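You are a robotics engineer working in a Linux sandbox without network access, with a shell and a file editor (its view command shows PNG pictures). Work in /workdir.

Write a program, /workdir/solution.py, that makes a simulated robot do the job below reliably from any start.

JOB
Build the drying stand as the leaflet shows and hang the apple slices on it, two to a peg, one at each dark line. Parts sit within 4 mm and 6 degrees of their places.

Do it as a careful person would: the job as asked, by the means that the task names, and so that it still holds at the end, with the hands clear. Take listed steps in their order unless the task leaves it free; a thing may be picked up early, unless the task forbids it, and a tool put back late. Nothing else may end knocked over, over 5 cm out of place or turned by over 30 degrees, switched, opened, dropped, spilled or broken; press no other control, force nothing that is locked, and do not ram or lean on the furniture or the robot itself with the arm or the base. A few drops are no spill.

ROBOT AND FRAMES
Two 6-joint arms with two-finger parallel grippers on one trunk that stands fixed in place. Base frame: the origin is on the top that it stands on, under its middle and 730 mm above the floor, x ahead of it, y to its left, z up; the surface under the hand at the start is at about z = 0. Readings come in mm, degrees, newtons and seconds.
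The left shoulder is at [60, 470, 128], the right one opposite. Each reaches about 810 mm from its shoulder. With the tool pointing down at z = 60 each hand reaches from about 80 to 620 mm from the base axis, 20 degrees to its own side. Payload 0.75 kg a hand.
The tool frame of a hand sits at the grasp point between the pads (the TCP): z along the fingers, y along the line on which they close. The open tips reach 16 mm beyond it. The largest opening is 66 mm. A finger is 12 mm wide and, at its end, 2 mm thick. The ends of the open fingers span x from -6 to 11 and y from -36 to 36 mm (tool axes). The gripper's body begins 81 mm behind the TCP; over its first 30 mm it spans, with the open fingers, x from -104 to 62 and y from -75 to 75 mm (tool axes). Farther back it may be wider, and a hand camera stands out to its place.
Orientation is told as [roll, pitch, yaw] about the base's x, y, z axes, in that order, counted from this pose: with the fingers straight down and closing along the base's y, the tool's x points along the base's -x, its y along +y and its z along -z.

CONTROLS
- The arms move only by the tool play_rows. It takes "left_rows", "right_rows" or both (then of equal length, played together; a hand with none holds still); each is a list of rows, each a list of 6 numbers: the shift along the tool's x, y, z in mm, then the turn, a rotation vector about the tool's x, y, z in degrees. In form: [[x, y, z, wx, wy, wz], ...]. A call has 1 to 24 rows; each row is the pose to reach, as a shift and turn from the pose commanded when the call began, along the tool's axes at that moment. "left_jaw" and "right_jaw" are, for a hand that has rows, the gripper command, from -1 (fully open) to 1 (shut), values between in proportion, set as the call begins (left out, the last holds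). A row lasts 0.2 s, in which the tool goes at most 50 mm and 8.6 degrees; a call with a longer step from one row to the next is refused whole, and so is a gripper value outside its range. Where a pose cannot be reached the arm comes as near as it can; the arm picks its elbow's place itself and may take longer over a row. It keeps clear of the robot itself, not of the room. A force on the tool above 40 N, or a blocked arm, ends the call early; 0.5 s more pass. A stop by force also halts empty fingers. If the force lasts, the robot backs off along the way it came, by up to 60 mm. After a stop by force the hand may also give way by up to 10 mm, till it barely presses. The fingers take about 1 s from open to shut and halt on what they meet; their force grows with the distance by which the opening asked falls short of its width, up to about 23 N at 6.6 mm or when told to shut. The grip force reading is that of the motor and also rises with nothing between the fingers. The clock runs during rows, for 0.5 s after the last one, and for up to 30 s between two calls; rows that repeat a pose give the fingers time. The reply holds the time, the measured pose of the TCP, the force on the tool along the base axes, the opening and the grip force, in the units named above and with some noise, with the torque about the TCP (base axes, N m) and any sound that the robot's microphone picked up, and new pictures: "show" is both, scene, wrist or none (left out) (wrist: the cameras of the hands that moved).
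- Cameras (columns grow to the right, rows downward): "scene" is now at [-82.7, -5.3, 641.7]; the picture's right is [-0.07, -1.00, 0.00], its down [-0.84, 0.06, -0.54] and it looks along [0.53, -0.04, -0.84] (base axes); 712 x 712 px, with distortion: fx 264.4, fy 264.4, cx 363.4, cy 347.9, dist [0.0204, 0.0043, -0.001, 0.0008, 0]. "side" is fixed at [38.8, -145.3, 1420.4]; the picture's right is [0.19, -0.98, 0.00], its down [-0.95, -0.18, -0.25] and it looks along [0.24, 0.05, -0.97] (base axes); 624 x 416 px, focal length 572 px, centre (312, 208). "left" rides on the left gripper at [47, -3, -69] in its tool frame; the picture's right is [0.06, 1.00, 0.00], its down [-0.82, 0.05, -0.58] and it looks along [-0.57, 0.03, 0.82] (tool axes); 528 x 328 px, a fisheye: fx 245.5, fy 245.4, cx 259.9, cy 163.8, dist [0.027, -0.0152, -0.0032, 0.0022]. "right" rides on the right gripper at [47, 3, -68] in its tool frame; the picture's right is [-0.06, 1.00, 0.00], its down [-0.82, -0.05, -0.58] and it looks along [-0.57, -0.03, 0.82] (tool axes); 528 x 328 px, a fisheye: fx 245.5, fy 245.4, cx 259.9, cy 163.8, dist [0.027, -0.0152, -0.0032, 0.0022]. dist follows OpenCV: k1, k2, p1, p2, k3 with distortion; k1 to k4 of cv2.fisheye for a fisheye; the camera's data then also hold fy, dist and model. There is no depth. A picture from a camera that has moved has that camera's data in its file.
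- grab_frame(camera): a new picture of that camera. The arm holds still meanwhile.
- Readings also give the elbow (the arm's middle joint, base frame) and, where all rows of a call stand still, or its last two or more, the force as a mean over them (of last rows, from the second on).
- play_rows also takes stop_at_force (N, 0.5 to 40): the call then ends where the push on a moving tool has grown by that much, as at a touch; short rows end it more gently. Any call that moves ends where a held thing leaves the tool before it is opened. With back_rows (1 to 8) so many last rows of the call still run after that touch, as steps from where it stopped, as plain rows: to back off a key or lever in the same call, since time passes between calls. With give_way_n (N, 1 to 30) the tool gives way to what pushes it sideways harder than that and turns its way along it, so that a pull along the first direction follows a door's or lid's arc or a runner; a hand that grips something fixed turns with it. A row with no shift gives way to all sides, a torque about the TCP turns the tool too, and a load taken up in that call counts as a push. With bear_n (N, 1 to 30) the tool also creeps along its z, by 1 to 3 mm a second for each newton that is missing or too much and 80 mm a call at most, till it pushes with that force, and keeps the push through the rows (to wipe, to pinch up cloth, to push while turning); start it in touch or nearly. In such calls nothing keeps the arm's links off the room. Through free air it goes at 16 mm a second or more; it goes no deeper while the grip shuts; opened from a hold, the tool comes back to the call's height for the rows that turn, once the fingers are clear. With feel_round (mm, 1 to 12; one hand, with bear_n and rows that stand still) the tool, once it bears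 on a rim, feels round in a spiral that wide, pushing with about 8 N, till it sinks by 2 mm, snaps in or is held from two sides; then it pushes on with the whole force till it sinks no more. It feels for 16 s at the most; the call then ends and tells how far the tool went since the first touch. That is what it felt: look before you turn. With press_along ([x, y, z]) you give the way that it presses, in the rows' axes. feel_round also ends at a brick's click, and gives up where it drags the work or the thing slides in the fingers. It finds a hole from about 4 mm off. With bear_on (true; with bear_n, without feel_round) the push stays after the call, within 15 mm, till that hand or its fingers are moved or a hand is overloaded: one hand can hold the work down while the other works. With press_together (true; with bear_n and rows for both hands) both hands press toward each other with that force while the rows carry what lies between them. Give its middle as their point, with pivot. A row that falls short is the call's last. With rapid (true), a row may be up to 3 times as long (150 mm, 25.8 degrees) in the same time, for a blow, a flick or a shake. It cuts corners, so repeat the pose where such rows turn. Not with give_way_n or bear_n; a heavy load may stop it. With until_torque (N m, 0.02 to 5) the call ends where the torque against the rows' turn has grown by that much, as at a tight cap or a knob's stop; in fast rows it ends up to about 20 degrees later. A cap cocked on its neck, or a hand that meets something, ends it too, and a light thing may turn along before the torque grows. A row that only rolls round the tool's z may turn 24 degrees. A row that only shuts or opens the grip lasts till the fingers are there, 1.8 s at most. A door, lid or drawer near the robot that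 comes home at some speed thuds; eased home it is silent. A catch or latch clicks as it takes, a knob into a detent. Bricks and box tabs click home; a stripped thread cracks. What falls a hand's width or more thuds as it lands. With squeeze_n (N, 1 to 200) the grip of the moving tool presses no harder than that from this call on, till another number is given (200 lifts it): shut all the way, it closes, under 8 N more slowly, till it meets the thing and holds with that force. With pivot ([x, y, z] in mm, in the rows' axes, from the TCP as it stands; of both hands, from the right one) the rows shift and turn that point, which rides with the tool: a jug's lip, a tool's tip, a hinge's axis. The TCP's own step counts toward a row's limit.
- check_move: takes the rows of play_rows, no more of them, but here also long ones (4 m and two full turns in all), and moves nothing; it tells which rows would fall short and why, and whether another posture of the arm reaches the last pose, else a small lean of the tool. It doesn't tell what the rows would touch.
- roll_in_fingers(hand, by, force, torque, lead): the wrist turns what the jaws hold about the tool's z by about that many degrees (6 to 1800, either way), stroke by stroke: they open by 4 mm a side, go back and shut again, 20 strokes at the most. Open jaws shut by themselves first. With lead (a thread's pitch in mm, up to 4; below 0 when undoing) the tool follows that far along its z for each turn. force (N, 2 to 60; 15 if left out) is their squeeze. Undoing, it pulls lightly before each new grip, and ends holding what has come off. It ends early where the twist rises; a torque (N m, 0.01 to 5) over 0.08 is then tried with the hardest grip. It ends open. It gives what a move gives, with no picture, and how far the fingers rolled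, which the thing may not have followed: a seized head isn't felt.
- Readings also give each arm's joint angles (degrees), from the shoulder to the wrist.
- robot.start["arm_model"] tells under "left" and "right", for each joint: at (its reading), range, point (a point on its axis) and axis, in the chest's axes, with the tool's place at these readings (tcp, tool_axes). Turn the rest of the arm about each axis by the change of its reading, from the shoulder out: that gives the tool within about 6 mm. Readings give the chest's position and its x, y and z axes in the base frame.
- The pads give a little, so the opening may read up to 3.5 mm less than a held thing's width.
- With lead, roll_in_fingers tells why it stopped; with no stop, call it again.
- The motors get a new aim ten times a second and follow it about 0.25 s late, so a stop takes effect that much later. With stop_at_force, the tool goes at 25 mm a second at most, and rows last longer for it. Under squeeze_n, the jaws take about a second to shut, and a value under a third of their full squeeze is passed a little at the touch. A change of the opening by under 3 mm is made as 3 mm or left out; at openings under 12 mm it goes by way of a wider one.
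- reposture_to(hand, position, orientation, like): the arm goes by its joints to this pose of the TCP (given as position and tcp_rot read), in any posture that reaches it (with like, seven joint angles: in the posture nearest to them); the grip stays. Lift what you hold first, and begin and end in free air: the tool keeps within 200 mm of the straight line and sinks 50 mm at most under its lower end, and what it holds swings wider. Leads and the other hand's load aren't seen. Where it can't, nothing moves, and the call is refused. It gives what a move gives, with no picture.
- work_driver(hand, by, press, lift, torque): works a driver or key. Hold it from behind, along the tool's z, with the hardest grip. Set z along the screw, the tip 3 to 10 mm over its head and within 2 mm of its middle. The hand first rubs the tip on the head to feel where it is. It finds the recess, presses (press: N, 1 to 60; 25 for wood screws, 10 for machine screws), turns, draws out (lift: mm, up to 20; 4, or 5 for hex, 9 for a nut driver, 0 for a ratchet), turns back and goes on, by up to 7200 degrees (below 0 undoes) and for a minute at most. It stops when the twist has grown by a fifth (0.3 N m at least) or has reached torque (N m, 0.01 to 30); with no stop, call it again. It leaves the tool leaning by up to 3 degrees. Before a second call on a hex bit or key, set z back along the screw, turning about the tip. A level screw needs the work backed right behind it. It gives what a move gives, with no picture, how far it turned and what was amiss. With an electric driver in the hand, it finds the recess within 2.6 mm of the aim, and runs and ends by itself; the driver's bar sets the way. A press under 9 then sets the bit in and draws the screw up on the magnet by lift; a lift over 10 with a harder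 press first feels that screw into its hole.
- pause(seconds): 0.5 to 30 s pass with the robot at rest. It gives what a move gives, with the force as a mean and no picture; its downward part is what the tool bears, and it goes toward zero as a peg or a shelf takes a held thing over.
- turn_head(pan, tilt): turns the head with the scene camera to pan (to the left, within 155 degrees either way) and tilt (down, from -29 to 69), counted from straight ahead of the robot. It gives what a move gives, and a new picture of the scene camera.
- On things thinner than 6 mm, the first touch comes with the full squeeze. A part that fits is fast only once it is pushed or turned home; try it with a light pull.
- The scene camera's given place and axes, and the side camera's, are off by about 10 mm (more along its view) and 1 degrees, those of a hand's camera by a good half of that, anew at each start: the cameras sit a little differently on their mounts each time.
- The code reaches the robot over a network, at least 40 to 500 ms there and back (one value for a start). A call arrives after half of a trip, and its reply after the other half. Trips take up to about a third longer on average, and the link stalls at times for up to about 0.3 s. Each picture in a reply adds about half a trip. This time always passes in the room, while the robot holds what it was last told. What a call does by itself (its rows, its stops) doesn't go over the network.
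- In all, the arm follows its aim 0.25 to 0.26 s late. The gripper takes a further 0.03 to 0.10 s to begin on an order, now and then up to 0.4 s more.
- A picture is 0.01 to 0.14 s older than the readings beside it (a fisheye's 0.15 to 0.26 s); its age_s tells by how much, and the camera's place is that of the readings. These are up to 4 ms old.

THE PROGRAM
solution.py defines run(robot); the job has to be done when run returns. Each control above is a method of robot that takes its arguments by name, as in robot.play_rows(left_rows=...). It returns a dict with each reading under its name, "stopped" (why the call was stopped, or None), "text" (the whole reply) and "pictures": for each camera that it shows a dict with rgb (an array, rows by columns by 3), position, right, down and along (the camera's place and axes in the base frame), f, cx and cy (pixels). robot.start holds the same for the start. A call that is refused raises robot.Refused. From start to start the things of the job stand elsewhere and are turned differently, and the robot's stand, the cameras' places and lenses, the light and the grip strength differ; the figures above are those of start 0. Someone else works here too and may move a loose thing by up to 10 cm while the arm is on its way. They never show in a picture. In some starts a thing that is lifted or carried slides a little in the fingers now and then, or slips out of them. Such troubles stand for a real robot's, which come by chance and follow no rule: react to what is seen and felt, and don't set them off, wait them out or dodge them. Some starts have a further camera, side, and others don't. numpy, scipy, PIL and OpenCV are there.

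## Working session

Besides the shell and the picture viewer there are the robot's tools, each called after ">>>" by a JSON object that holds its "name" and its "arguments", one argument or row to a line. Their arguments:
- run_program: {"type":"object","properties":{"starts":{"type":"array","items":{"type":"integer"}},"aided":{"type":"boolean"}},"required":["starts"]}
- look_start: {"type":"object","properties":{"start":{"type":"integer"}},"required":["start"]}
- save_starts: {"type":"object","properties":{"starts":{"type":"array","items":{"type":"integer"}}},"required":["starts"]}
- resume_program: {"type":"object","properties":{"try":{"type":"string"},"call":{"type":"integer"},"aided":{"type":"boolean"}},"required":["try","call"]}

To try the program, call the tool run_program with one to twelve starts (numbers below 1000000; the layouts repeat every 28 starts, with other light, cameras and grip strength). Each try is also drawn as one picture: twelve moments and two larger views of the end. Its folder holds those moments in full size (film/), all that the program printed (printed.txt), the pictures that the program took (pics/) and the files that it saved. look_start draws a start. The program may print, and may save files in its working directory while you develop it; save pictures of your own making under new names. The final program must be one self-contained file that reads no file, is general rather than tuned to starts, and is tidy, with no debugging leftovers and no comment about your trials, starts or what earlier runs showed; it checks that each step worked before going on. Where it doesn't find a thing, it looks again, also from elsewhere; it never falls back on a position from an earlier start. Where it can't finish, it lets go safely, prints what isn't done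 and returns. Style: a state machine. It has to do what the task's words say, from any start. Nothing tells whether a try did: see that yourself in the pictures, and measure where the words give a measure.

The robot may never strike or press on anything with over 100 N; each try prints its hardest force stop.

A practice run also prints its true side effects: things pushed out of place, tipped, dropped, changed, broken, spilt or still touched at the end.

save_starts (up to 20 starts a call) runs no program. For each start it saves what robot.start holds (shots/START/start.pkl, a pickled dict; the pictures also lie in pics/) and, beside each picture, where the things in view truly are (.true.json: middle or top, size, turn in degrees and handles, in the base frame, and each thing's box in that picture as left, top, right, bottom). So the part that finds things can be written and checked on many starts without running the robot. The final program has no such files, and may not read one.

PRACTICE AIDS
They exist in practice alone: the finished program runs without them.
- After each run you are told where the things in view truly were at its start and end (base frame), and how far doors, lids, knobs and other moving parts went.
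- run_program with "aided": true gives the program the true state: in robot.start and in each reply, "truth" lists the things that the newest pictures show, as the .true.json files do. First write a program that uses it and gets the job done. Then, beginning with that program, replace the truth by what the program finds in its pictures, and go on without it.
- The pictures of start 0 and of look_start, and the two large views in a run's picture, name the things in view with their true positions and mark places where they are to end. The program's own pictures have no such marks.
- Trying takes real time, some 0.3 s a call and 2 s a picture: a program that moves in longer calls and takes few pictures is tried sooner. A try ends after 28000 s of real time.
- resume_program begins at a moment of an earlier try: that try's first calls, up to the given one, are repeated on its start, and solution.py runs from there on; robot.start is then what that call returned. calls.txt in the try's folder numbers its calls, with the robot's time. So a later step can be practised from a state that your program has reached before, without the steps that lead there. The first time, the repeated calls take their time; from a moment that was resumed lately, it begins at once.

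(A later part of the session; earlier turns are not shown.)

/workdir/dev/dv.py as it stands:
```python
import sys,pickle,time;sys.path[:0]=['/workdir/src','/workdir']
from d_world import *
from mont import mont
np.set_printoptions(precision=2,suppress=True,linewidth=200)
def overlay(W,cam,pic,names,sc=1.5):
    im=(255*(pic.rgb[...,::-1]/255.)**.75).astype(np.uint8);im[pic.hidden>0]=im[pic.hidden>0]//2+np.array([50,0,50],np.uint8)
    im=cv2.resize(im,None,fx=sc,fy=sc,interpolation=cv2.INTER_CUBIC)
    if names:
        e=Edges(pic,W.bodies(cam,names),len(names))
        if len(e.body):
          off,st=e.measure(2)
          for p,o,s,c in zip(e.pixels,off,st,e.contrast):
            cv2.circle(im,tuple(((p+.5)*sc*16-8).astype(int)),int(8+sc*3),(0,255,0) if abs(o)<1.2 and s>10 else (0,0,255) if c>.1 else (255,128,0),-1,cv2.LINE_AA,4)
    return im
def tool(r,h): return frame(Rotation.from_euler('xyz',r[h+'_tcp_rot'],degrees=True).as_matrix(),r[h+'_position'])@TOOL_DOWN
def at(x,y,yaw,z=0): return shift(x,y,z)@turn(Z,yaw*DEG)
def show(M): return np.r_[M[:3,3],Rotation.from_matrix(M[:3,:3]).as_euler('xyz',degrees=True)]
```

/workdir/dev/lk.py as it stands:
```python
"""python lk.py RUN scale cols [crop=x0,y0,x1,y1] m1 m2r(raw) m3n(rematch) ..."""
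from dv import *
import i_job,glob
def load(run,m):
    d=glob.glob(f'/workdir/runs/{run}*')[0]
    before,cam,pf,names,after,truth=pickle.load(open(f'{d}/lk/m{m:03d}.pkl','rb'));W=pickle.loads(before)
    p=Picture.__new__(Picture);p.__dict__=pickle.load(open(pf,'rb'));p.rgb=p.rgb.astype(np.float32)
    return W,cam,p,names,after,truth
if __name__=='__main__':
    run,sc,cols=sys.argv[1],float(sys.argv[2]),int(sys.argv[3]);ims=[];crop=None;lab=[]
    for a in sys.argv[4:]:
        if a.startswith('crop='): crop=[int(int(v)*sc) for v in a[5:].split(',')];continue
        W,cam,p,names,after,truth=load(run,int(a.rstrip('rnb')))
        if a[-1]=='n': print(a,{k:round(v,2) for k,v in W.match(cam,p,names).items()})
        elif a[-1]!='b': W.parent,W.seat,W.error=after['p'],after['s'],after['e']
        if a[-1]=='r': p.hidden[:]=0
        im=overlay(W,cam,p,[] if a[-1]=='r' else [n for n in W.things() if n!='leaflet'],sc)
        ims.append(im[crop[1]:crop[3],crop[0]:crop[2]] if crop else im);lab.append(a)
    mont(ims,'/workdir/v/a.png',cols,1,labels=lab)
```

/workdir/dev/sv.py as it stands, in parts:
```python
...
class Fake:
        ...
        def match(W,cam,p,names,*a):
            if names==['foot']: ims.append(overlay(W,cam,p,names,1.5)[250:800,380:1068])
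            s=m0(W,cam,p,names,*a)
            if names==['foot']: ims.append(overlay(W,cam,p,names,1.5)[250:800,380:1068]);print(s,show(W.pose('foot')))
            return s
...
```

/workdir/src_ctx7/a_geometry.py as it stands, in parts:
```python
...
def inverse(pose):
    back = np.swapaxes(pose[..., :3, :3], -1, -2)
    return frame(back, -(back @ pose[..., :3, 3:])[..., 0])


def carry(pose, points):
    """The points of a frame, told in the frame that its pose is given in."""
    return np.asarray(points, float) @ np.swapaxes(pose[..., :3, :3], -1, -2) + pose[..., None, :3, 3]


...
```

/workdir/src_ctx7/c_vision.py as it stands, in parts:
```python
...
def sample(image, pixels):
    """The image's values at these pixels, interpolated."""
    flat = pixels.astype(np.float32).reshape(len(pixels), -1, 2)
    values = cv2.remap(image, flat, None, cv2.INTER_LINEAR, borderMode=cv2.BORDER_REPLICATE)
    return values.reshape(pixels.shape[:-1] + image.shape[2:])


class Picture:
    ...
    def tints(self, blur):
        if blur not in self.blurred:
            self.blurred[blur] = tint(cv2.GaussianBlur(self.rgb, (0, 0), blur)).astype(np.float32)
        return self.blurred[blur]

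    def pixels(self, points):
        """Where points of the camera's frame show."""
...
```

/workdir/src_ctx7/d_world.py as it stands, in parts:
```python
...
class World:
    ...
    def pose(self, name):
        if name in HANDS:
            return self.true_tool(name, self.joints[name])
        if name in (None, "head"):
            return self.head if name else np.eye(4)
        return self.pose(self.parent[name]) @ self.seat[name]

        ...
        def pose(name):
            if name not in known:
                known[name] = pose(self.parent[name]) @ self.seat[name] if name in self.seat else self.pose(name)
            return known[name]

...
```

View /workdir/v/b.png

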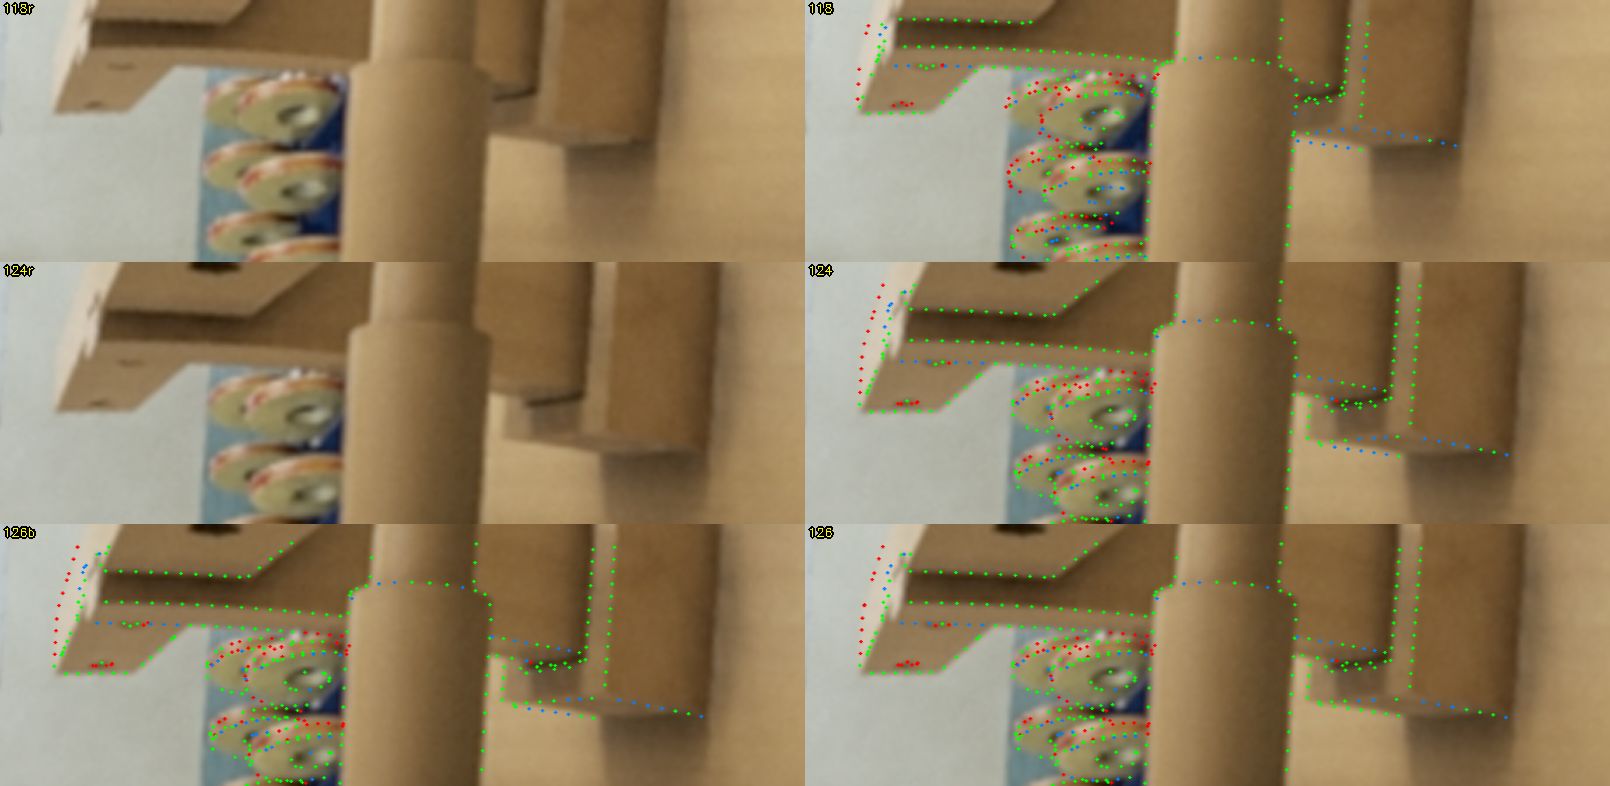

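View /workdir/v/a.png

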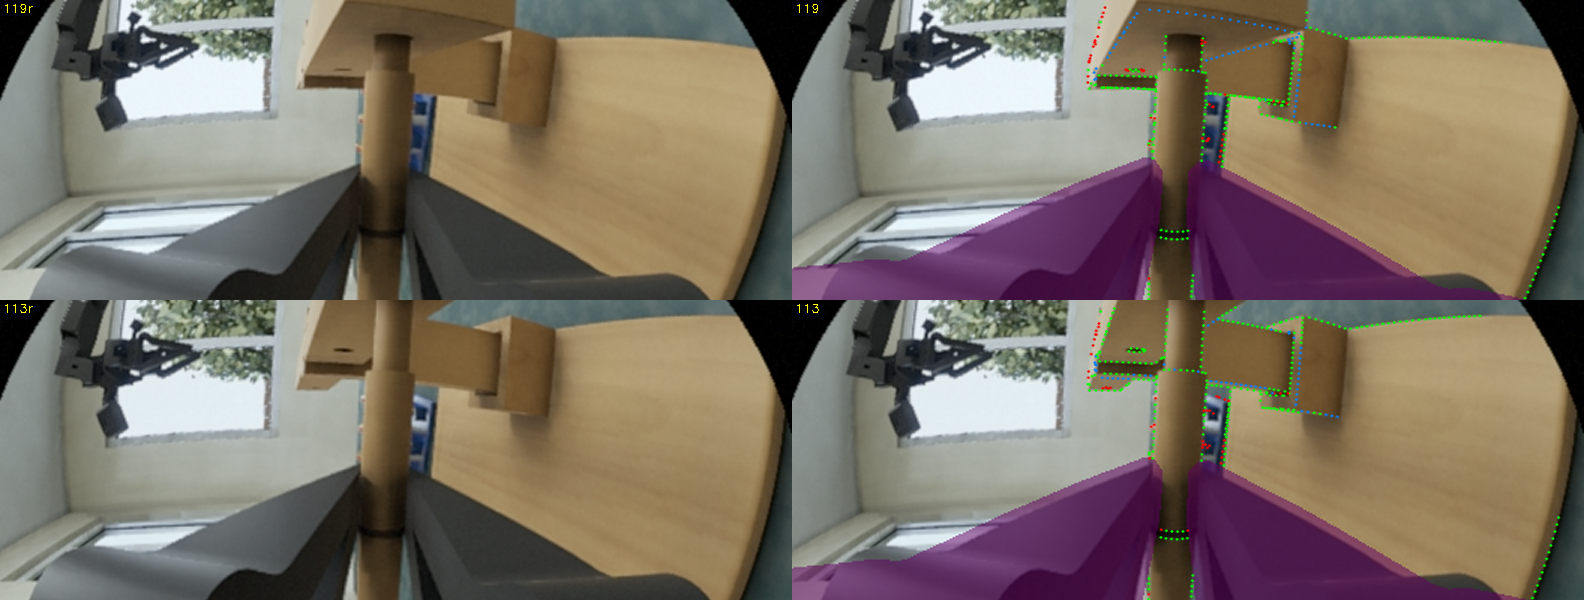

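```bash
cd /workdir; sed -n 60,150p src/b_shapes.py; sed -n 255,317p src/b_shapes.py; grep -n "\.table\|\.wall" src/*.py dev/dry.py | cut -c1-140
```

```text
            self.line(np.where(outward > 0, high, low), np.where(outward < 0, low, high),
                      radius=radius, outward=outward)

    def ring(self, middle, radius, hollow=False, **details):
        angles = np.linspace(0, 2 * np.pi, max(20, int(radius * 5)), endpoint=False)
        spokes = np.c_[np.cos(angles), 0 * angles, np.sin(angles)]
        self.edge(middle + radius * spokes, np.cross(spokes, (0, 1, 0)),
                  **(dict(colour=SHADE, inward=-spokes) if hollow else details))

    def band(self, y, half, radius, colour):
        for side in (-1, 1):
            self.ring((0, y + side * half, 0), radius, colour=colour, inward=(0, -side, 0))

    def flanks(self, y, radii, colour=None):
        share = np.linspace(0, 1, max(3, int((y[1] - y[0]) / 1.5) + 1))[1:-1]
        points = np.outer(y[0] + share * (y[1] - y[0]), (0, 1, 0))
        for side in (1, -1):
            self.edge(points, (0, 1, 0), colour, radius=side * (radii[0] + share * (radii[1] - radii[0])),
                      slope=(radii[1] - radii[0]) / (y[1] - y[0]))

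    def finish(self):
        (self.points, self.along, self.colours, self.inward, self.radius, self.slope, self.outward,
         self.piece) = [np.concatenate(column) for column in zip(*self.pieces)]
        self.boxes = np.array(self.boxes).reshape(-1, 2, 3)
        rods = [[(-r, y0, -r), (r, y1, r)] for y0, y1, r, _ in self.rods]
        self.hull = np.concatenate([self.boxes, np.array(rods, float).reshape(-1, 2, 3)])
        spots = np.r_[self.hull.reshape(-1, 3), self.points]
        self.bounds = np.array([spots.min(0), spots.max(0)])
        self.middle, self.size = self.bounds.mean(0), np.linalg.norm(np.ptp(self.bounds, axis=0)) / 2
        return self

    def distance(self, points):
        """How far points lie outside the solids; below zero inside."""
        points = points[..., None, :]
        beyond = [np.maximum(self.boxes[:, 0] - points, points - self.boxes[:, 1])]
        for y0, y1, radius, core in self.rods:
            spoke = np.hypot(points[..., X], points[..., Z])
            beyond.append(np.stack([np.maximum(spoke - radius, core - spoke if core else -radius),
                                    np.maximum(y0 - points[..., Y], points[..., Y] - y1), 0 * spoke - radius], -1))
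        beyond = np.concatenate(beyond, -2)
        return (np.linalg.norm(np.maximum(beyond, 0), axis=-1) + np.minimum(beyond.max(-1), 0)).min(-1)

    def filling(self, count):
        """Points spread at random through the solids."""
        points = RANDOM.uniform(*self.bounds, (30 * count, 3))
        return points[self.distance(points) < 0][:count]

    def outline(self, eye):
        """The edge points and their directions as seen from the eye, and which of them apply."""
        points, along = self.points.copy(), self.along.copy()
        valid = ~self.outward.any(1) | ((unit(eye - points) * self.outward).sum(1) > 0.2)
        curved = self.radius != 0
        radius, slope, outward = self.radius[curved], self.slope[curved], self.outward[curved]
        sight = eye - points[curved]
        ahead = (sight * along[curved]).sum(1)
        sight -= ahead[:, None] * along[curved]
        cosine = (abs(radius) + slope * ahead) / (np.linalg.norm(sight, axis=1) + 1e-9)
        side = np.cross(along[curved], unit(sight))
        side *= np.sign(np.where(outward.any(1), (side * outward).sum(1), radius))[:, None]
        normal = unit(sight) * cosine[:, None] + side * np.sqrt(np.maximum(1 - cosine ** 2, 0))[:, None]
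        valid[curved] = (abs(cosine) < 1) & (normal * outward >= 0).all(1)
        points[curved] += abs(radius)[:, None] * normal
        along[curved] += slope[:, None] * normal
        return points, along, valid

    def cast(self, eye, rays, shrink=0):
        """How far each ray from the eye goes till it meets a solid."""
        rays = np.where(abs(rays) < 1e-9, 1e-9, rays)
        a = (self.boxes[:, 0] + shrink - eye) / rays[:, None]
        b = (self.boxes[:, 1] - shrink - eye) / rays[:, None]
        enter, leave = np.minimum(a, b).max(2), np.maximum(a, b).min(2)
        depth = np.where((enter < leave) & (enter > 0), enter, np.inf).min(1, initial=np.inf)
        square = rays[:, X] ** 2 + rays[:, Z] ** 2
        nearest = -(eye[X] * rays[:, X] + eye[Z] * rays[:, Z]) / square
        miss = eye[X] ** 2 + eye[Z] ** 2 - nearest ** 2 * square
        for y0, y1, radius, core in self.rods:
            a, b = (y0 + shrink - eye[Y]) / rays[:, Y], (y1 - shrink - eye[Y]) / rays[:, Y]
            half = np.sqrt(np.maximum((radius - shrink) ** 2 - miss, 0) / square)
            enter = np.maximum(np.minimum(a, b), nearest - half)
            leave = np.minimum(np.maximum(a, b), nearest + half)
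            if core:
                half = np.sqrt(np.maximum((core + shrink) ** 2 - miss, 0) / square)
                enter = np.where(abs(enter - nearest) < half, nearest + half, enter)
            depth = np.minimum(depth, np.where((enter < leave) & (enter > 0), enter, np.inf))
        return depth


def foot_shape():
    """The origin is under the board's middle; the pegs will point to -y."""
    shape = Shape(WOOD)
    shape.rounded_box((-160, 160), (-85, 85), (0, BOARD_TOP), 5.6)
        shape.line((x, y, 0), (x, 0, 265))
    return shape.finish()


SHAPES = {"foot": foot_shape(), "mast": mast_shape(), "bar": bar_shape(), "peg": peg_shape(),
          "slice": slice_shape(), "rest": rest_shape(), "rack": rack_shape(), "leaflet": leaflet_shape()}

# Each edge of a finger: its two ends, and the way from it into the finger.
FINGER_EDGES = np.array([
    [(-2.3, 0.3, 12.2), (-20.7, 5.45, -38.8), (0, 1, 0)], [(14.5, 15.2, -13.3), (8.85, 3.1, 14.8), (-1, 0, 0)],
    [(6.9, 4.8, -25.3), (10.0, 6.5, -41.9), (1, 0, 0)], [(10.5, 6.55, -43.4), (15.8, 7.2, -49.1), (1, 0, 1)],
    [(12.2, 7.8, -55.9), (5.8, 7.6, -56.0), (0, 0, -1)]])
FINGER_HIDES = np.array([
    [(-30, 8, -65), (-5, 0, 14), (5.5, -0.3, 17), (8.5, 2.2, 17), (20, 27, -40), (20, 70, -55), (-30, 70, -75)],
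    [(-30, 8, -65), (21, 6, -42), (24, 6, -45), (24, 27, -45), (24, 70, -55), (0, 70, -75), (-30, 70, -75)]])


def on_finger(points, side, opening):
    """Points of a finger, told from its inner face, in the tool's frame."""
    return (np.asarray(points, float) + (0, opening / 2, 0)) * (1, side, 1)


def open_fingers_shape(opening):
    shape = Shape(TABLE)
    for side, (a, b, inward) in itertools.product((-1, 1), FINGER_EDGES):
        shape.line(*on_finger((a, b), side, opening), colour=BLACK, inward=inward * (1, side, 1))
    return shape.finish()


def finger_section(depth):
    """The span in x and in y of a finger, so far behind its tip."""
    return (-5 - 0.3 * depth, 7 + 0.2 * depth), (0.1 * depth, 2 + 0.43 * depth)


@functools.lru_cache(None)
def gripper_shape(opening):
    shape, depths = Shape(BLACK), (0, 6, 14, 24, 36, 52, 72, 90)
    for side, (near, far) in itertools.product((-1, 1), zip(depths, depths[1:])):
        x, y = finger_section(min(far, 72))
        shape.box((x[0], x[1] + 12 * (far == 72)), side * (opening / 2 + np.array([0.1 * near, y[1]])), (16 - near, 16 - far))
    shape.box((-33, 33), (-78, 78), (-104, -72))
    shape.box((-115, 66), (-24, 24), (-145, -92))
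    shape.box((33, 66), (-16, 16), (-95, -62))
    shape.box((-40, 40), (-40, 40), (-235, -100))
    return shape.finish()


def block_shape(*boxes):
    shape = Shape(BLACK)
    for box in boxes:
        shape.box(*box)
    return shape.finish()


UPPER_ARM_SHAPE = block_shape(((-35, 35), (-45, 45), (0, 340)), ((0, 95), (-45, 45), (250, 345)))
FOREARM_SHAPE = block_shape(((-40, 320), (-38, 38), (-38, 38)))
TRUNK_SHAPE = block_shape(((-60, 35), (-40, 40), (0, 200)), ((-130, 10), (-45, 45), (200, 560)),
                          *[((-140, 150), (y - 100, y + 100), (0, 25)) for y in (-470, 470)],
                          *[((-10, 130), (y - 70, y + 70), (0, 170)) for y in (-470, 470)])


def kind_of(name):
    return name.rstrip("0123456789")
src/d_world.py:18:        self.head, self.table, self.joints, self.opening = np.eye(4), None, {}, {}
src/e_search.py:93:        self.keep_to(world.table)
src/f_plan.py:38:        self.hand, self.wall = hand, np.inf if world.table is None else np.sort(world.table[:, X])[2:].mean()
src/f_plan.py:52:        free = np.minimum(np.minimum(centres[..., Z], self.wall - centres[..., X]) - radii, ROOMY)
src/h_grips.py:181:    room = np.min([inside_outline(world.table, spots)] + [SHAPES[kind_of(other)].distance(carry(inverse(world.pose(other)
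src/i_job.py:295:        outline = search.table_outline()
src/i_job.py:298:            world.table = outline
dev/dry.py:8:        D=layout(n);s=pickle.load(open(f'/workdir/shots/{n}/start.pkl','rb'));p=Picture(s['pictures']['scene']);S=Search(p,p.po
dev/dry.py:19:    P,wall=pickle.load(open(f,'rb'));W=World();W.wall=wall;W.table=np.array([(-100,-700),(wall,-700),(wall,700),(-100,700.)]);
dev/dry.py:35:    print('%2d'%n,show(W.pose('foot'))[[0,1,5]].round(),'%.0f'%W.wall,*out,'%.0fs'%(time.time()-t))
```

```bash
cd /workdir/dev; cat > t63.py <<'E'
"""collect looks at held slices"""
from lk import *
import re
out=[]
for d in sorted(glob.glob('/workdir/runs/02[578]_*')):
    run=d.split('/')[-1];st='';seen=set()
    for l in open(d+'/log.txt'):
        if l.startswith('=='): st=l.split()[4]
        m=re.match(r' +m(\d+) c(\d+) [lr] s(\d):([\d.]+)$',l.rstrip())
        if m and st in('PICK','BRING','LINE_UP','THREAD','HAND_OVER'):
            try: W,cam,p,names,after,_=load(run,int(m[1]))
            except FileNotFoundError: continue
            if W.parent[names[0]] in HANDS and m[2] not in seen:
                seen.add(m[2]);out.append((run,int(m[1]),st,names[0],float(m[4])))
pickle.dump(out,open('/tmp/held.pkl','wb'));print(len(out))
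E
python t63.py
cat > t64.py <<'E'
from lk import *
L=pickle.load(open('/tmp/held.pkl','rb'))
def ends(W,cam,p,name):
    view=inverse(W.pose(cam))@W.pose(name)
    eye=inverse(view)[:3,3]*(1,0,1);r=np.linalg.norm(eye);half=np.arcsin(SLICE_RADIUS/r);mid=np.arctan2(-eye[X],-eye[Z])
    offs=np.arange(-40,41)*0.2*DEG;res=[]
    red=np.clip((p.tints(0.6)[...,0]-0.25)/0.25,0,1)
    for side in(-1,1):
        a=mid+side*(half+offs)
        pts=eye+r*np.cos(half)*np.c_[np.sin(a),0*a,np.cos(a)]
        prof=np.mean([sample(red,p.pixels(carry(view,pts+(0,y,0))))[:,0] for y in(-1.2,0,1.2)],0)
        step=np.convolve(prof,np.r_[-np.ones(8),np.ones(8)]/8,'valid');i=step.argmax()
        res+=[(offs[i+7]/DEG+0.1),step[i]]
    return res
R=[]
for run,m,st,name,sup in L:
    W,cam,p,names,after,_=load(run,m);W.parent,W.seat,W.error=after['p'],after['s'],after['e']
    e=ends(W,cam,p,name);s=W.seat[name]
    if s[Y,Y]*1<0 if False else (inverse(W.pose(cam))@W.pose(name))[X,Y]<0: e=e[2:]+e[:2]
    R.append((run[-2:],m,st,name,sup,e,s[:3,3]))
pickle.dump(R,open('/tmp/ends.pkl','wb'))
for st in('PICK','BRING','LINE_UP','THREAD'):
    E=np.array([r[5] for r in R if r[2]==st]);print(st,len(E));print(np.percentile(E,[1,5,25,50,75,95,99],axis=0).T)
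E
python t64.py
```

```text
728Traceback (most recent call last):
  File "/workdir/dev/t64.py", line 18, in <module>
    e=ends(W,cam,p,name);s=W.seat[name]
  File "/workdir/dev/t64.py", line 11, in ends
    prof=np.mean([sample(red,p.pixels(carry(view,pts+(0,y,0))))[:,0] for y in(-1.2,0,1.2)],0)
                  ~~~~~~~~~~~~~~~~~~~~~~~~~~~~~~~~~~~~~~~~~~~~~^^^^^
IndexError: too many indices for array: array is 1-dimensional, but 2 were indexed
```

```bash
cd /workdir/dev; sed -i 's/))))\[:,0\] for y/)))) for y/; s/if s\[Y,Y\]\*1<0 if False else /if /' t64.py; python t64.py
```

```text
PICK 145
[[-6.5  -5.86 -0.9  -0.5  -0.1   0.3   3.76]
 [ 0.11  0.24  0.51  0.69  0.81  0.91  0.92]
 [-0.7  -0.3   0.1   0.3   0.5   0.5   0.81]
 [ 0.23  0.53  0.69  0.82  0.88  0.94  0.95]]
BRING 146
[[-5.5  -2.45 -0.7  -0.3  -0.1   0.1   0.3 ]
 [ 0.36  0.5   0.75  0.86  0.9   0.93  0.94]
 [-2.31 -0.5  -0.3  -0.1   0.1   0.3   1.49]
 [ 0.2   0.39  0.63  0.79  0.89  0.93  0.94]]
LINE_UP 288
[[-6.5  -3.21 -0.5  -0.3  -0.1   0.1   4.46]
 [ 0.36  0.48  0.75  0.86  0.9   0.93  0.93]
 [-1.1  -0.5  -0.1  -0.1   0.1   0.3   3.19]
 [ 0.23  0.38  0.65  0.77  0.89  0.93  0.94]]
THREAD 145
[[-6.15 -1.3  -0.5  -0.3  -0.1   0.1   2.41]
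 [ 0.3   0.45  0.69  0.85  0.89  0.93  0.94]
 [-3.54 -0.5  -0.1   0.1   0.1   1.5   4.2 ]
 [ 0.19  0.32  0.63  0.77  0.89  0.92  0.93]]
```

```bash
cd /workdir/dev; python - <<'E'
import pickle,collections,numpy as np
R=pickle.load(open('/tmp/ends.pkl','rb'));G=collections.OrderedDict()
for r in R: G.setdefault((r[0],r[3]),[]).append(r)
for k,rs in G.items():
    if any(max(abs(r[5][0]),abs(r[5][2]))>1.8 for r in rs):
        print(*k,' | '.join('%d %.1f(%.1f) %.1f(%.1f) s%.2f [%.0f %.0f]'%(r[1],*r[5],r[4],r[6][0],r[6][2]) for r in rs[:6]))
E
```

```text
65 slice7 188 -0.1(0.3) 0.1(0.7) s0.89 [0 29] | 190 -0.1(0.6) 6.5(0.7) s0.93 [0 30] | 192 -0.1(0.6) 6.5(0.5) s0.96 [0 30] | 194 -0.1(0.6) 6.5(0.1) s0.97 [0 30] | 196 -0.1(0.6) 5.5(0.2) s0.89 [0 30]
65 slice2 204 -0.5(0.4) -0.3(0.8) s0.76 [0 31] | 206 -3.9(0.5) -0.1(0.9) s0.97 [-0 30] | 208 -4.1(0.4) -0.1(0.9) s0.99 [-0 30] | 210 -4.1(0.4) -0.1(0.9) s0.97 [-0 30] | 212 -4.5(0.4) -0.1(0.9) s0.89 [-0 30]
65 slice1 232 -1.1(0.4) -0.1(0.8) s0.85 [1 31] | 234 -2.5(0.8) -0.5(0.9) s0.46 [1 31] | 241 -0.5(0.4) -0.1(0.9) s0.98 [-1 39] | 243 -3.7(0.4) -0.1(0.9) s0.98 [-1 39] | 245 -3.7(0.3) -0.1(0.9) s0.95 [-1 39] | 247 -0.5(0.4) -0.1(0.9) s0.90 [-1 39]
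65 slice4 283 -0.9(0.6) 0.1(0.8) s0.94 [-1 31] | 285 -1.3(0.4) -0.1(0.9) s0.82 [-2 31] | 287 -1.3(0.4) 0.1(0.9) s0.85 [-2 31] | 289 4.3(0.4) 0.1(0.9) s0.78 [-2 31] | 291 -1.3(0.4) 0.1(0.8) s0.77 [-2 31]
66 slice4 207 -5.5(0.5) 0.3(0.9) s0.98 [-1 30] | 209 -0.1(0.9) -0.1(0.7) s0.98 [-1 30] | 211 -0.1(0.9) -0.1(0.7) s0.98 [-1 30] | 213 -0.3(0.8) 0.1(0.6) s0.98 [-1 30] | 215 2.5(0.6) 0.1(0.7) s0.98 [-1 30]
66 slice0 219 -4.9(0.6) 0.1(0.8) s0.98 [0 30] | 221 -0.1(0.9) 2.3(0.7) s0.94 [0 31] | 223 -0.1(0.9) 2.7(0.7) s0.94 [0 31] | 225 -0.1(0.9) 2.5(0.7) s0.88 [0 31] | 227 -0.1(0.9) -0.5(0.3) s0.82 [0 31]
66 slice5 231 -5.7(0.7) 0.5(0.9) s0.97 [1 29] | 233 -0.3(0.9) -0.1(0.5) s0.95 [1 30] | 235 -0.3(0.9) 0.1(0.5) s0.93 [1 30] | 237 -0.1(0.9) 0.1(0.5) s0.90 [1 30] | 239 -0.1(0.9) -0.1(0.6) s0.93 [1 30]
66 slice1 243 -5.1(0.7) 0.3(0.8) s0.96 [2 31] | 245 0.1(0.9) -0.1(0.7) s0.96 [2 31] | 247 -0.1(0.9) -0.1(0.7) s0.95 [2 31] | 249 0.1(0.9) -0.1(0.7) s0.91 [2 31] | 251 0.1(0.9) 0.1(0.8) s0.95 [2 31]
66 slice6 255 -5.1(0.6) 0.1(0.9) s0.93 [0 30] | 257 -0.3(0.9) 0.1(0.6) s0.91 [0 30] | 259 -0.3(0.9) 0.1(0.6) s0.91 [0 30] | 261 -0.3(0.9) -0.1(0.6) s0.76 [0 30] | 263 -0.1(0.9) 0.1(0.6) s0.73 [-0 30]
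66 slice2 268 -4.5(0.7) 0.3(0.8) s1.00 [0 31] | 270 -0.1(0.9) -0.3(0.8) s1.00 [0 31] | 272 -0.1(0.9) -0.3(0.8) s0.98 [-0 32] | 274 -0.1(0.9) -0.3(0.8) s0.98 [-0 32] | 276 -0.1(0.9) -0.3(0.9) s0.98 [-0 32]
66 slice7 280 -5.1(0.7) 0.5(0.9) s0.95 [0 30] | 282 -0.1(0.6) -0.1(0.9) s0.98 [0 30] | 284 -4.9(0.6) -0.1(0.9) s1.00 [0 31] | 286 -4.7(0.6) -0.1(0.8) s1.00 [0 31] | 288 -0.1(0.7) -0.1(0.9) s1.00 [0 31]
66 slice3 292 -4.9(0.5) 0.3(0.8) s0.97 [-0 30] | 294 -0.7(0.4) 0.1(0.7) s0.96 [-0 30] | 296 -0.3(0.6) 0.1(0.7) s1.00 [-0 30] | 298 3.7(0.4) 0.1(0.7) s1.00 [-0 30] | 300 2.3(0.5) 0.1(0.8) s1.00 [-0 30]
67 slice5 200 -0.9(0.8) 0.1(0.9) s0.96 [1 30] | 252 -6.5(0.0) 0.9(0.0) s0.87 [2 16] | 253 -6.5(0.0) -6.5(0.0) s0.79 [2 16] | 254 -0.7(0.5) -0.5(0.8) s0.81 [2 16] | 255 -0.7(0.5) -0.3(0.8) s0.76 [2 16] | 256 -2.3(0.5) -0.1(0.9) s0.95 [-1 35]
68 slice6 266 -4.9(0.8) 0.3(0.9) s0.94 [0 28] | 268 -0.3(0.9) -0.1(0.8) s1.00 [0 29] | 270 -0.3(0.9) 0.1(0.8) s1.00 [-0 29] | 272 -0.5(0.9) 0.1(0.8) s0.98 [-0 29] | 274 -0.5(0.4) 0.1(0.7) s0.97 [-0 29]
68 slice1 278 -4.3(0.1) -0.1(0.9) s0.95 [-0 31] | 280 -0.3(0.7) 0.1(0.9) s1.00 [-0 31] | 282 -0.3(0.7) 0.1(0.9) s0.97 [-0 31] | 284 -0.3(0.7) 0.1(0.9) s0.94 [-0 31] | 286 -0.3(0.7) 0.3(0.9) s0.95 [-0 31]
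69 slice5 249 -0.5(0.5) 0.5(0.6) s1.00 [0 32] | 251 0.1(0.9) 0.1(0.4) s0.95 [-0 32] | 253 0.3(0.9) -0.1(0.4) s0.95 [-0 32] | 257 0.3(0.9) -0.1(0.5) s0.96 [-0 32] | 259 3.9(0.4) 0.5(0.4) s0.95 [-1 31]
70 slice7 266 -5.9(0.4) 0.3(0.6) s0.99 [1 29] | 268 -0.3(0.9) -3.3(0.1) s0.95 [1 30] | 270 -0.3(0.9) 0.3(0.2) s0.92 [1 30] | 272 -0.1(0.9) 0.1(0.2) s0.92 [1 30] | 274 -0.1(0.9) -0.3(0.7) s0.96 [1 30]
70 slice6 290 -0.3(0.3) 0.1(0.6) s0.97 [-0 29] | 292 -1.1(0.8) -0.3(0.6) s0.88 [1 30] | 294 -0.9(0.8) -0.3(0.6) s0.83 [1 31] | 296 -0.3(0.8) -0.3(0.6) s0.93 [1 33] | 298 -0.1(0.9) 2.5(0.2) s0.93 [1 33]
70 slice5 314 -0.1(0.6) -0.3(0.7) s0.97 [-0 32] | 316 -0.3(0.6) -0.3(0.2) s0.85 [-0 31] | 318 -0.5(0.6) 6.5(0.3) s0.83 [-0 31] | 320 -0.5(0.6) -0.1(0.2) s0.82 [-1 32] | 322 -0.5(0.6) -0.1(0.2) s0.86 [-1 32]
70 slice4 342 -0.7(0.6) -0.1(0.7) s0.95 [0 30] | 344 -0.5(0.6) -0.3(0.6) s0.91 [-0 31] | 346 -0.5(0.6) -0.3(0.7) s0.91 [-0 32] | 348 -0.5(0.6) -0.3(0.7) s0.89 [-0 32] | 350 -0.5(0.7) -6.5(0.0) s0.84 [-0 32]
71 slice7 380 -0.1(0.8) 0.5(0.8) s0.98 [-0 31] | 382 -0.3(0.9) 0.1(0.8) s1.00 [1 31] | 384 -0.3(0.9) 0.1(0.9) s1.00 [1 31] | 386 -0.3(0.9) 0.1(0.8) s1.00 [1 31] | 388 -0.5(0.9) -5.3(0.3) s1.00 [1 31]
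72 slice1 336 2.3(0.2) -0.1(0.9) s0.95 [-0 31] | 338 -0.9(0.7) 0.1(0.9) s0.93 [-0 31] | 340 -0.9(0.7) 0.1(0.9) s0.96 [-0 31] | 342 -1.1(0.7) 0.3(0.9) s0.84 [-0 31] | 344 -0.9(0.7) 0.1(0.9) s0.77 [-0 31]
72 slice7 371 -0.1(0.9) 0.3(0.8) s0.90 [-1 31] | 373 -0.5(0.9) -0.1(0.9) s0.95 [-1 30] | 375 -0.5(0.9) -0.1(0.9) s0.64 [-1 30] | 378 -0.7(0.9) 1.7(0.9) s0.88 [-5 34] | 382 -0.7(0.9) 1.9(0.9) s0.89 [-6 34]
73 slice1 232 -0.3(0.8) -0.3(0.6) s1.00 [1 30] | 236 -0.7(0.4) -0.3(0.6) s0.92 [2 31] | 238 -0.5(0.4) -0.3(0.5) s0.95 [2 31] | 240 6.5(0.4) -0.1(0.5) s0.95 [2 31] | 242 -0.7(0.9) -0.1(0.6) s0.97 [3 32]
73 slice2 266 0.5(0.7) -0.1(0.6) s1.00 [2 31] | 268 -0.3(0.5) -0.5(0.5) s0.92 [2 32] | 270 2.1(0.4) -0.3(0.5) s0.93 [2 32] | 272 -0.3(0.6) -0.1(0.5) s0.94 [2 32] | 274 -0.5(0.9) -0.1(0.6) s0.94 [2 32]
73 slice7 278 -0.5(0.8) 0.3(0.6) s1.00 [-0 30] | 280 -2.3(0.9) -0.1(0.3) s0.84 [1 30] | 282 -2.1(0.9) -0.3(0.4) s0.86 [1 31] | 284 -2.1(0.9) -0.3(0.4) s0.56 [1 31] | 287 -0.1(0.9) -0.1(0.4) s0.93 [1 37]
73 slice3 291 0.3(0.7) -0.5(0.6) s0.93 [0 31] | 293 -2.5(0.9) -0.3(0.4) s0.84 [-1 31] | 295 -2.3(0.9) -0.3(0.4) s0.80 [-1 31] | 297 -2.3(0.9) -0.3(0.4) s0.55 [-1 31] | 300 -0.5(0.9) -0.3(0.4) s0.65 [-2 37]
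74 slice4 186 -0.3(0.5) 0.1(0.9) s0.96 [0 30] | 188 -6.5(0.6) 0.1(0.9) s0.94 [0 30] | 190 -6.5(0.6) 0.1(0.9) s0.94 [0 30] | 192 -6.5(0.6) 0.1(0.9) s0.94 [0 30] | 194 -6.5(0.6) 0.3(0.9) s0.93 [-0 30]
74 slice0 198 -3.3(0.4) 0.3(0.9) s0.95 [-0 30] | 200 -0.1(0.9) 0.3(0.3) s1.00 [-0 31] | 202 -0.1(0.9) 0.3(0.3) s0.99 [-0 31] | 204 -0.1(0.9) 0.3(0.3) s0.99 [-0 31] | 206 -0.1(0.9) -0.1(0.9) s0.99 [-0 31]
74 slice5 210 -6.5(0.7) 0.5(0.8) s0.89 [1 31] | 212 -1.5(0.9) -0.1(0.4) s0.84 [-1 31] | 214 -1.1(0.8) -0.1(0.4) s0.91 [-2 33] | 216 -0.3(0.8) -0.1(0.5) s0.92 [-2 34] | 218 -0.1(0.7) -0.1(0.4) s0.96 [-2 35]
74 slice1 222 -6.5(0.7) 0.1(0.7) s0.93 [0 29] | 224 -0.3(0.9) -0.1(0.7) s0.99 [-0 30] | 226 -0.3(0.9) -0.1(0.7) s1.00 [-0 30] | 228 -0.1(0.9) -0.1(0.7) s1.00 [-0 30] | 230 1.5(0.7) -0.1(0.8) s0.98 [-0 30]
74 slice6 234 -6.5(0.4) 0.3(0.9) s0.91 [1 30] | 236 -5.5(0.5) -0.1(0.7) s0.88 [1 30] | 238 -5.9(0.5) -0.1(0.7) s0.90 [1 30] | 240 -5.5(0.5) -0.1(0.7) s0.88 [1 30] | 242 -5.7(0.4) -0.1(0.7) s0.83 [1 30]
74 slice2 246 -6.5(0.7) 0.3(0.7) s0.86 [1 30] | 250 0.1(0.8) -0.1(0.8) s0.98 [1 30] | 252 -0.1(0.9) 0.1(0.8) s0.96 [1 30] | 254 -0.1(0.8) -0.1(0.8) s0.96 [1 30] | 256 0.1(0.9) 0.1(0.8) s0.98 [1 30]
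74 slice7 260 -6.5(0.7) 0.5(0.9) s0.86 [0 30] | 262 -5.5(0.7) -0.1(0.8) s0.86 [1 30] | 264 -5.7(0.7) -0.3(0.7) s0.91 [1 30] | 266 -5.7(0.7) -0.1(0.8) s0.85 [0 30] | 268 -5.7(0.7) -0.1(0.8) s0.91 [0 30]
74 slice3 272 -6.5(0.5) 0.3(0.6) s0.78 [0 30] | 274 -0.1(0.5) -0.1(0.7) s0.51 [0 30] | 277 -6.5(0.6) 1.3(0.8) s0.86 [-2 32] | 279 -6.5(0.7) 1.5(0.8) s0.88 [-2 32] | 281 0.1(0.8) 1.3(0.8) s0.89 [-2 33]
77 slice0 210 -4.3(0.6) 0.3(0.8) s0.80 [1 29] | 212 -0.3(0.7) -0.1(0.9) s0.98 [0 29] | 214 -0.3(0.7) -0.1(0.9) s0.95 [0 29] | 216 -0.3(0.8) -0.1(0.9) s0.68 [0 29] | 219 -1.3(0.7) 0.1(0.9) s0.77 [1 30]
77 slice4 227 -0.5(0.6) 0.3(0.9) s1.00 [-0 30] | 229 -0.1(0.9) -0.3(0.9) s1.00 [-1 32] | 231 -0.1(0.9) -0.1(0.9) s1.00 [-1 32] | 233 0.1(0.9) -0.3(0.9) s1.00 [-1 32] | 235 0.1(0.9) 3.3(0.8) s0.99 [-1 32]
77 slice1 239 -3.9(0.4) 0.5(0.9) s0.91 [1 31] | 241 -4.1(0.5) -0.1(0.9) s0.95 [1 31] | 243 -4.1(0.5) -0.1(0.9) s0.95 [1 31] | 245 -0.5(0.5) 0.1(0.9) s0.97 [1 31] | 247 -0.5(0.6) -0.1(0.9) s0.97 [1 31]
77 slice2 270 6.5(0.3) 0.5(0.9) s0.93 [1 32] | 272 -0.3(0.5) -0.1(0.9) s0.97 [1 32] | 276 -0.5(0.5) -0.1(0.9) s0.99 [1 32] | 280 -0.3(0.7) -0.1(0.9) s0.97 [1 32] | 284 -0.3(0.7) 0.1(0.9) s0.99 [0 32]
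77 slice3 300 -4.3(0.5) 0.5(0.9) s0.91 [1 31] | 302 -0.5(0.8) 0.1(0.7) s0.89 [1 31] | 304 -0.5(0.8) -0.1(0.7) s0.92 [1 31] | 306 -0.5(0.8) 0.1(0.8) s0.70 [1 31] | 309 -0.1(0.9) 0.1(0.8) s0.69 [1 32]
79 slice3 338 4.9(0.2) 0.3(0.9) s0.94 [1 30] | 340 -0.1(0.8) 0.3(0.9) s0.97 [1 31] | 342 -0.1(0.8) 0.1(0.9) s0.99 [0 31] | 344 -0.1(0.8) 0.3(0.8) s0.99 [0 31] | 346 -0.1(0.8) 0.7(0.5) s0.93 [-0 31]
79 slice7 350 -0.1(0.9) 0.3(0.8) s0.97 [-0 30] | 352 -0.3(0.9) -0.1(0.9) s0.93 [-0 31] | 354 -0.3(0.9) -0.1(0.9) s0.93 [-1 31] | 356 -0.1(0.9) -0.1(0.9) s0.93 [-0 31] | 358 -0.1(0.9) 4.9(0.9) s0.99 [-1 31]
81 slice4 212 -0.3(0.8) 0.5(0.7) s0.95 [-1 30] | 214 -1.9(0.8) 0.3(0.8) s0.64 [-1 30] | 217 -0.3(0.9) -0.3(0.9) s0.95 [-0 34] | 219 -0.3(0.9) -0.3(0.9) s0.94 [-0 34] | 221 -0.3(0.9) -0.3(0.9) s0.95 [-0 34]
83 slice4 180 -0.5(0.9) 6.3(0.1) s0.77 [-3 29] | 182 -0.5(0.8) -3.5(0.9) s0.80 [-5 30] | 184 -0.5(0.9) -3.1(0.9) s0.78 [-5 31] | 186 -1.1(0.8) -2.5(0.9) s0.68 [-7 31] | 189 -6.5(0.1) 1.9(0.9) s0.57 [-6 31]
83 slice0 625 -0.5(0.7) 0.5(1.0) s0.95 [-1 30] | 629 -1.3(0.6) -0.1(0.9) s0.80 [-1 31] | 637 -2.5(0.5) 0.1(0.9) s0.66 [-2 33] | 640 -0.9(0.6) 0.1(0.9) s0.98 [-3 38] | 642 -0.9(0.6) 0.1(0.9) s0.93 [-3 38] | 644 -0.9(0.6) 0.1(0.9) s0.98 [-3 38]
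83 slice6 674 -0.7(0.9) 0.3(0.7) s0.99 [1 31] | 676 5.7(0.7) -0.3(0.6) s0.99 [0 31] | 678 5.5(0.4) -0.1(0.7) s0.99 [0 31] | 680 5.7(0.7) -0.1(0.7) s0.96 [0 32] | 682 -0.1(0.8) -0.1(0.8) s0.99 [0 32]
```

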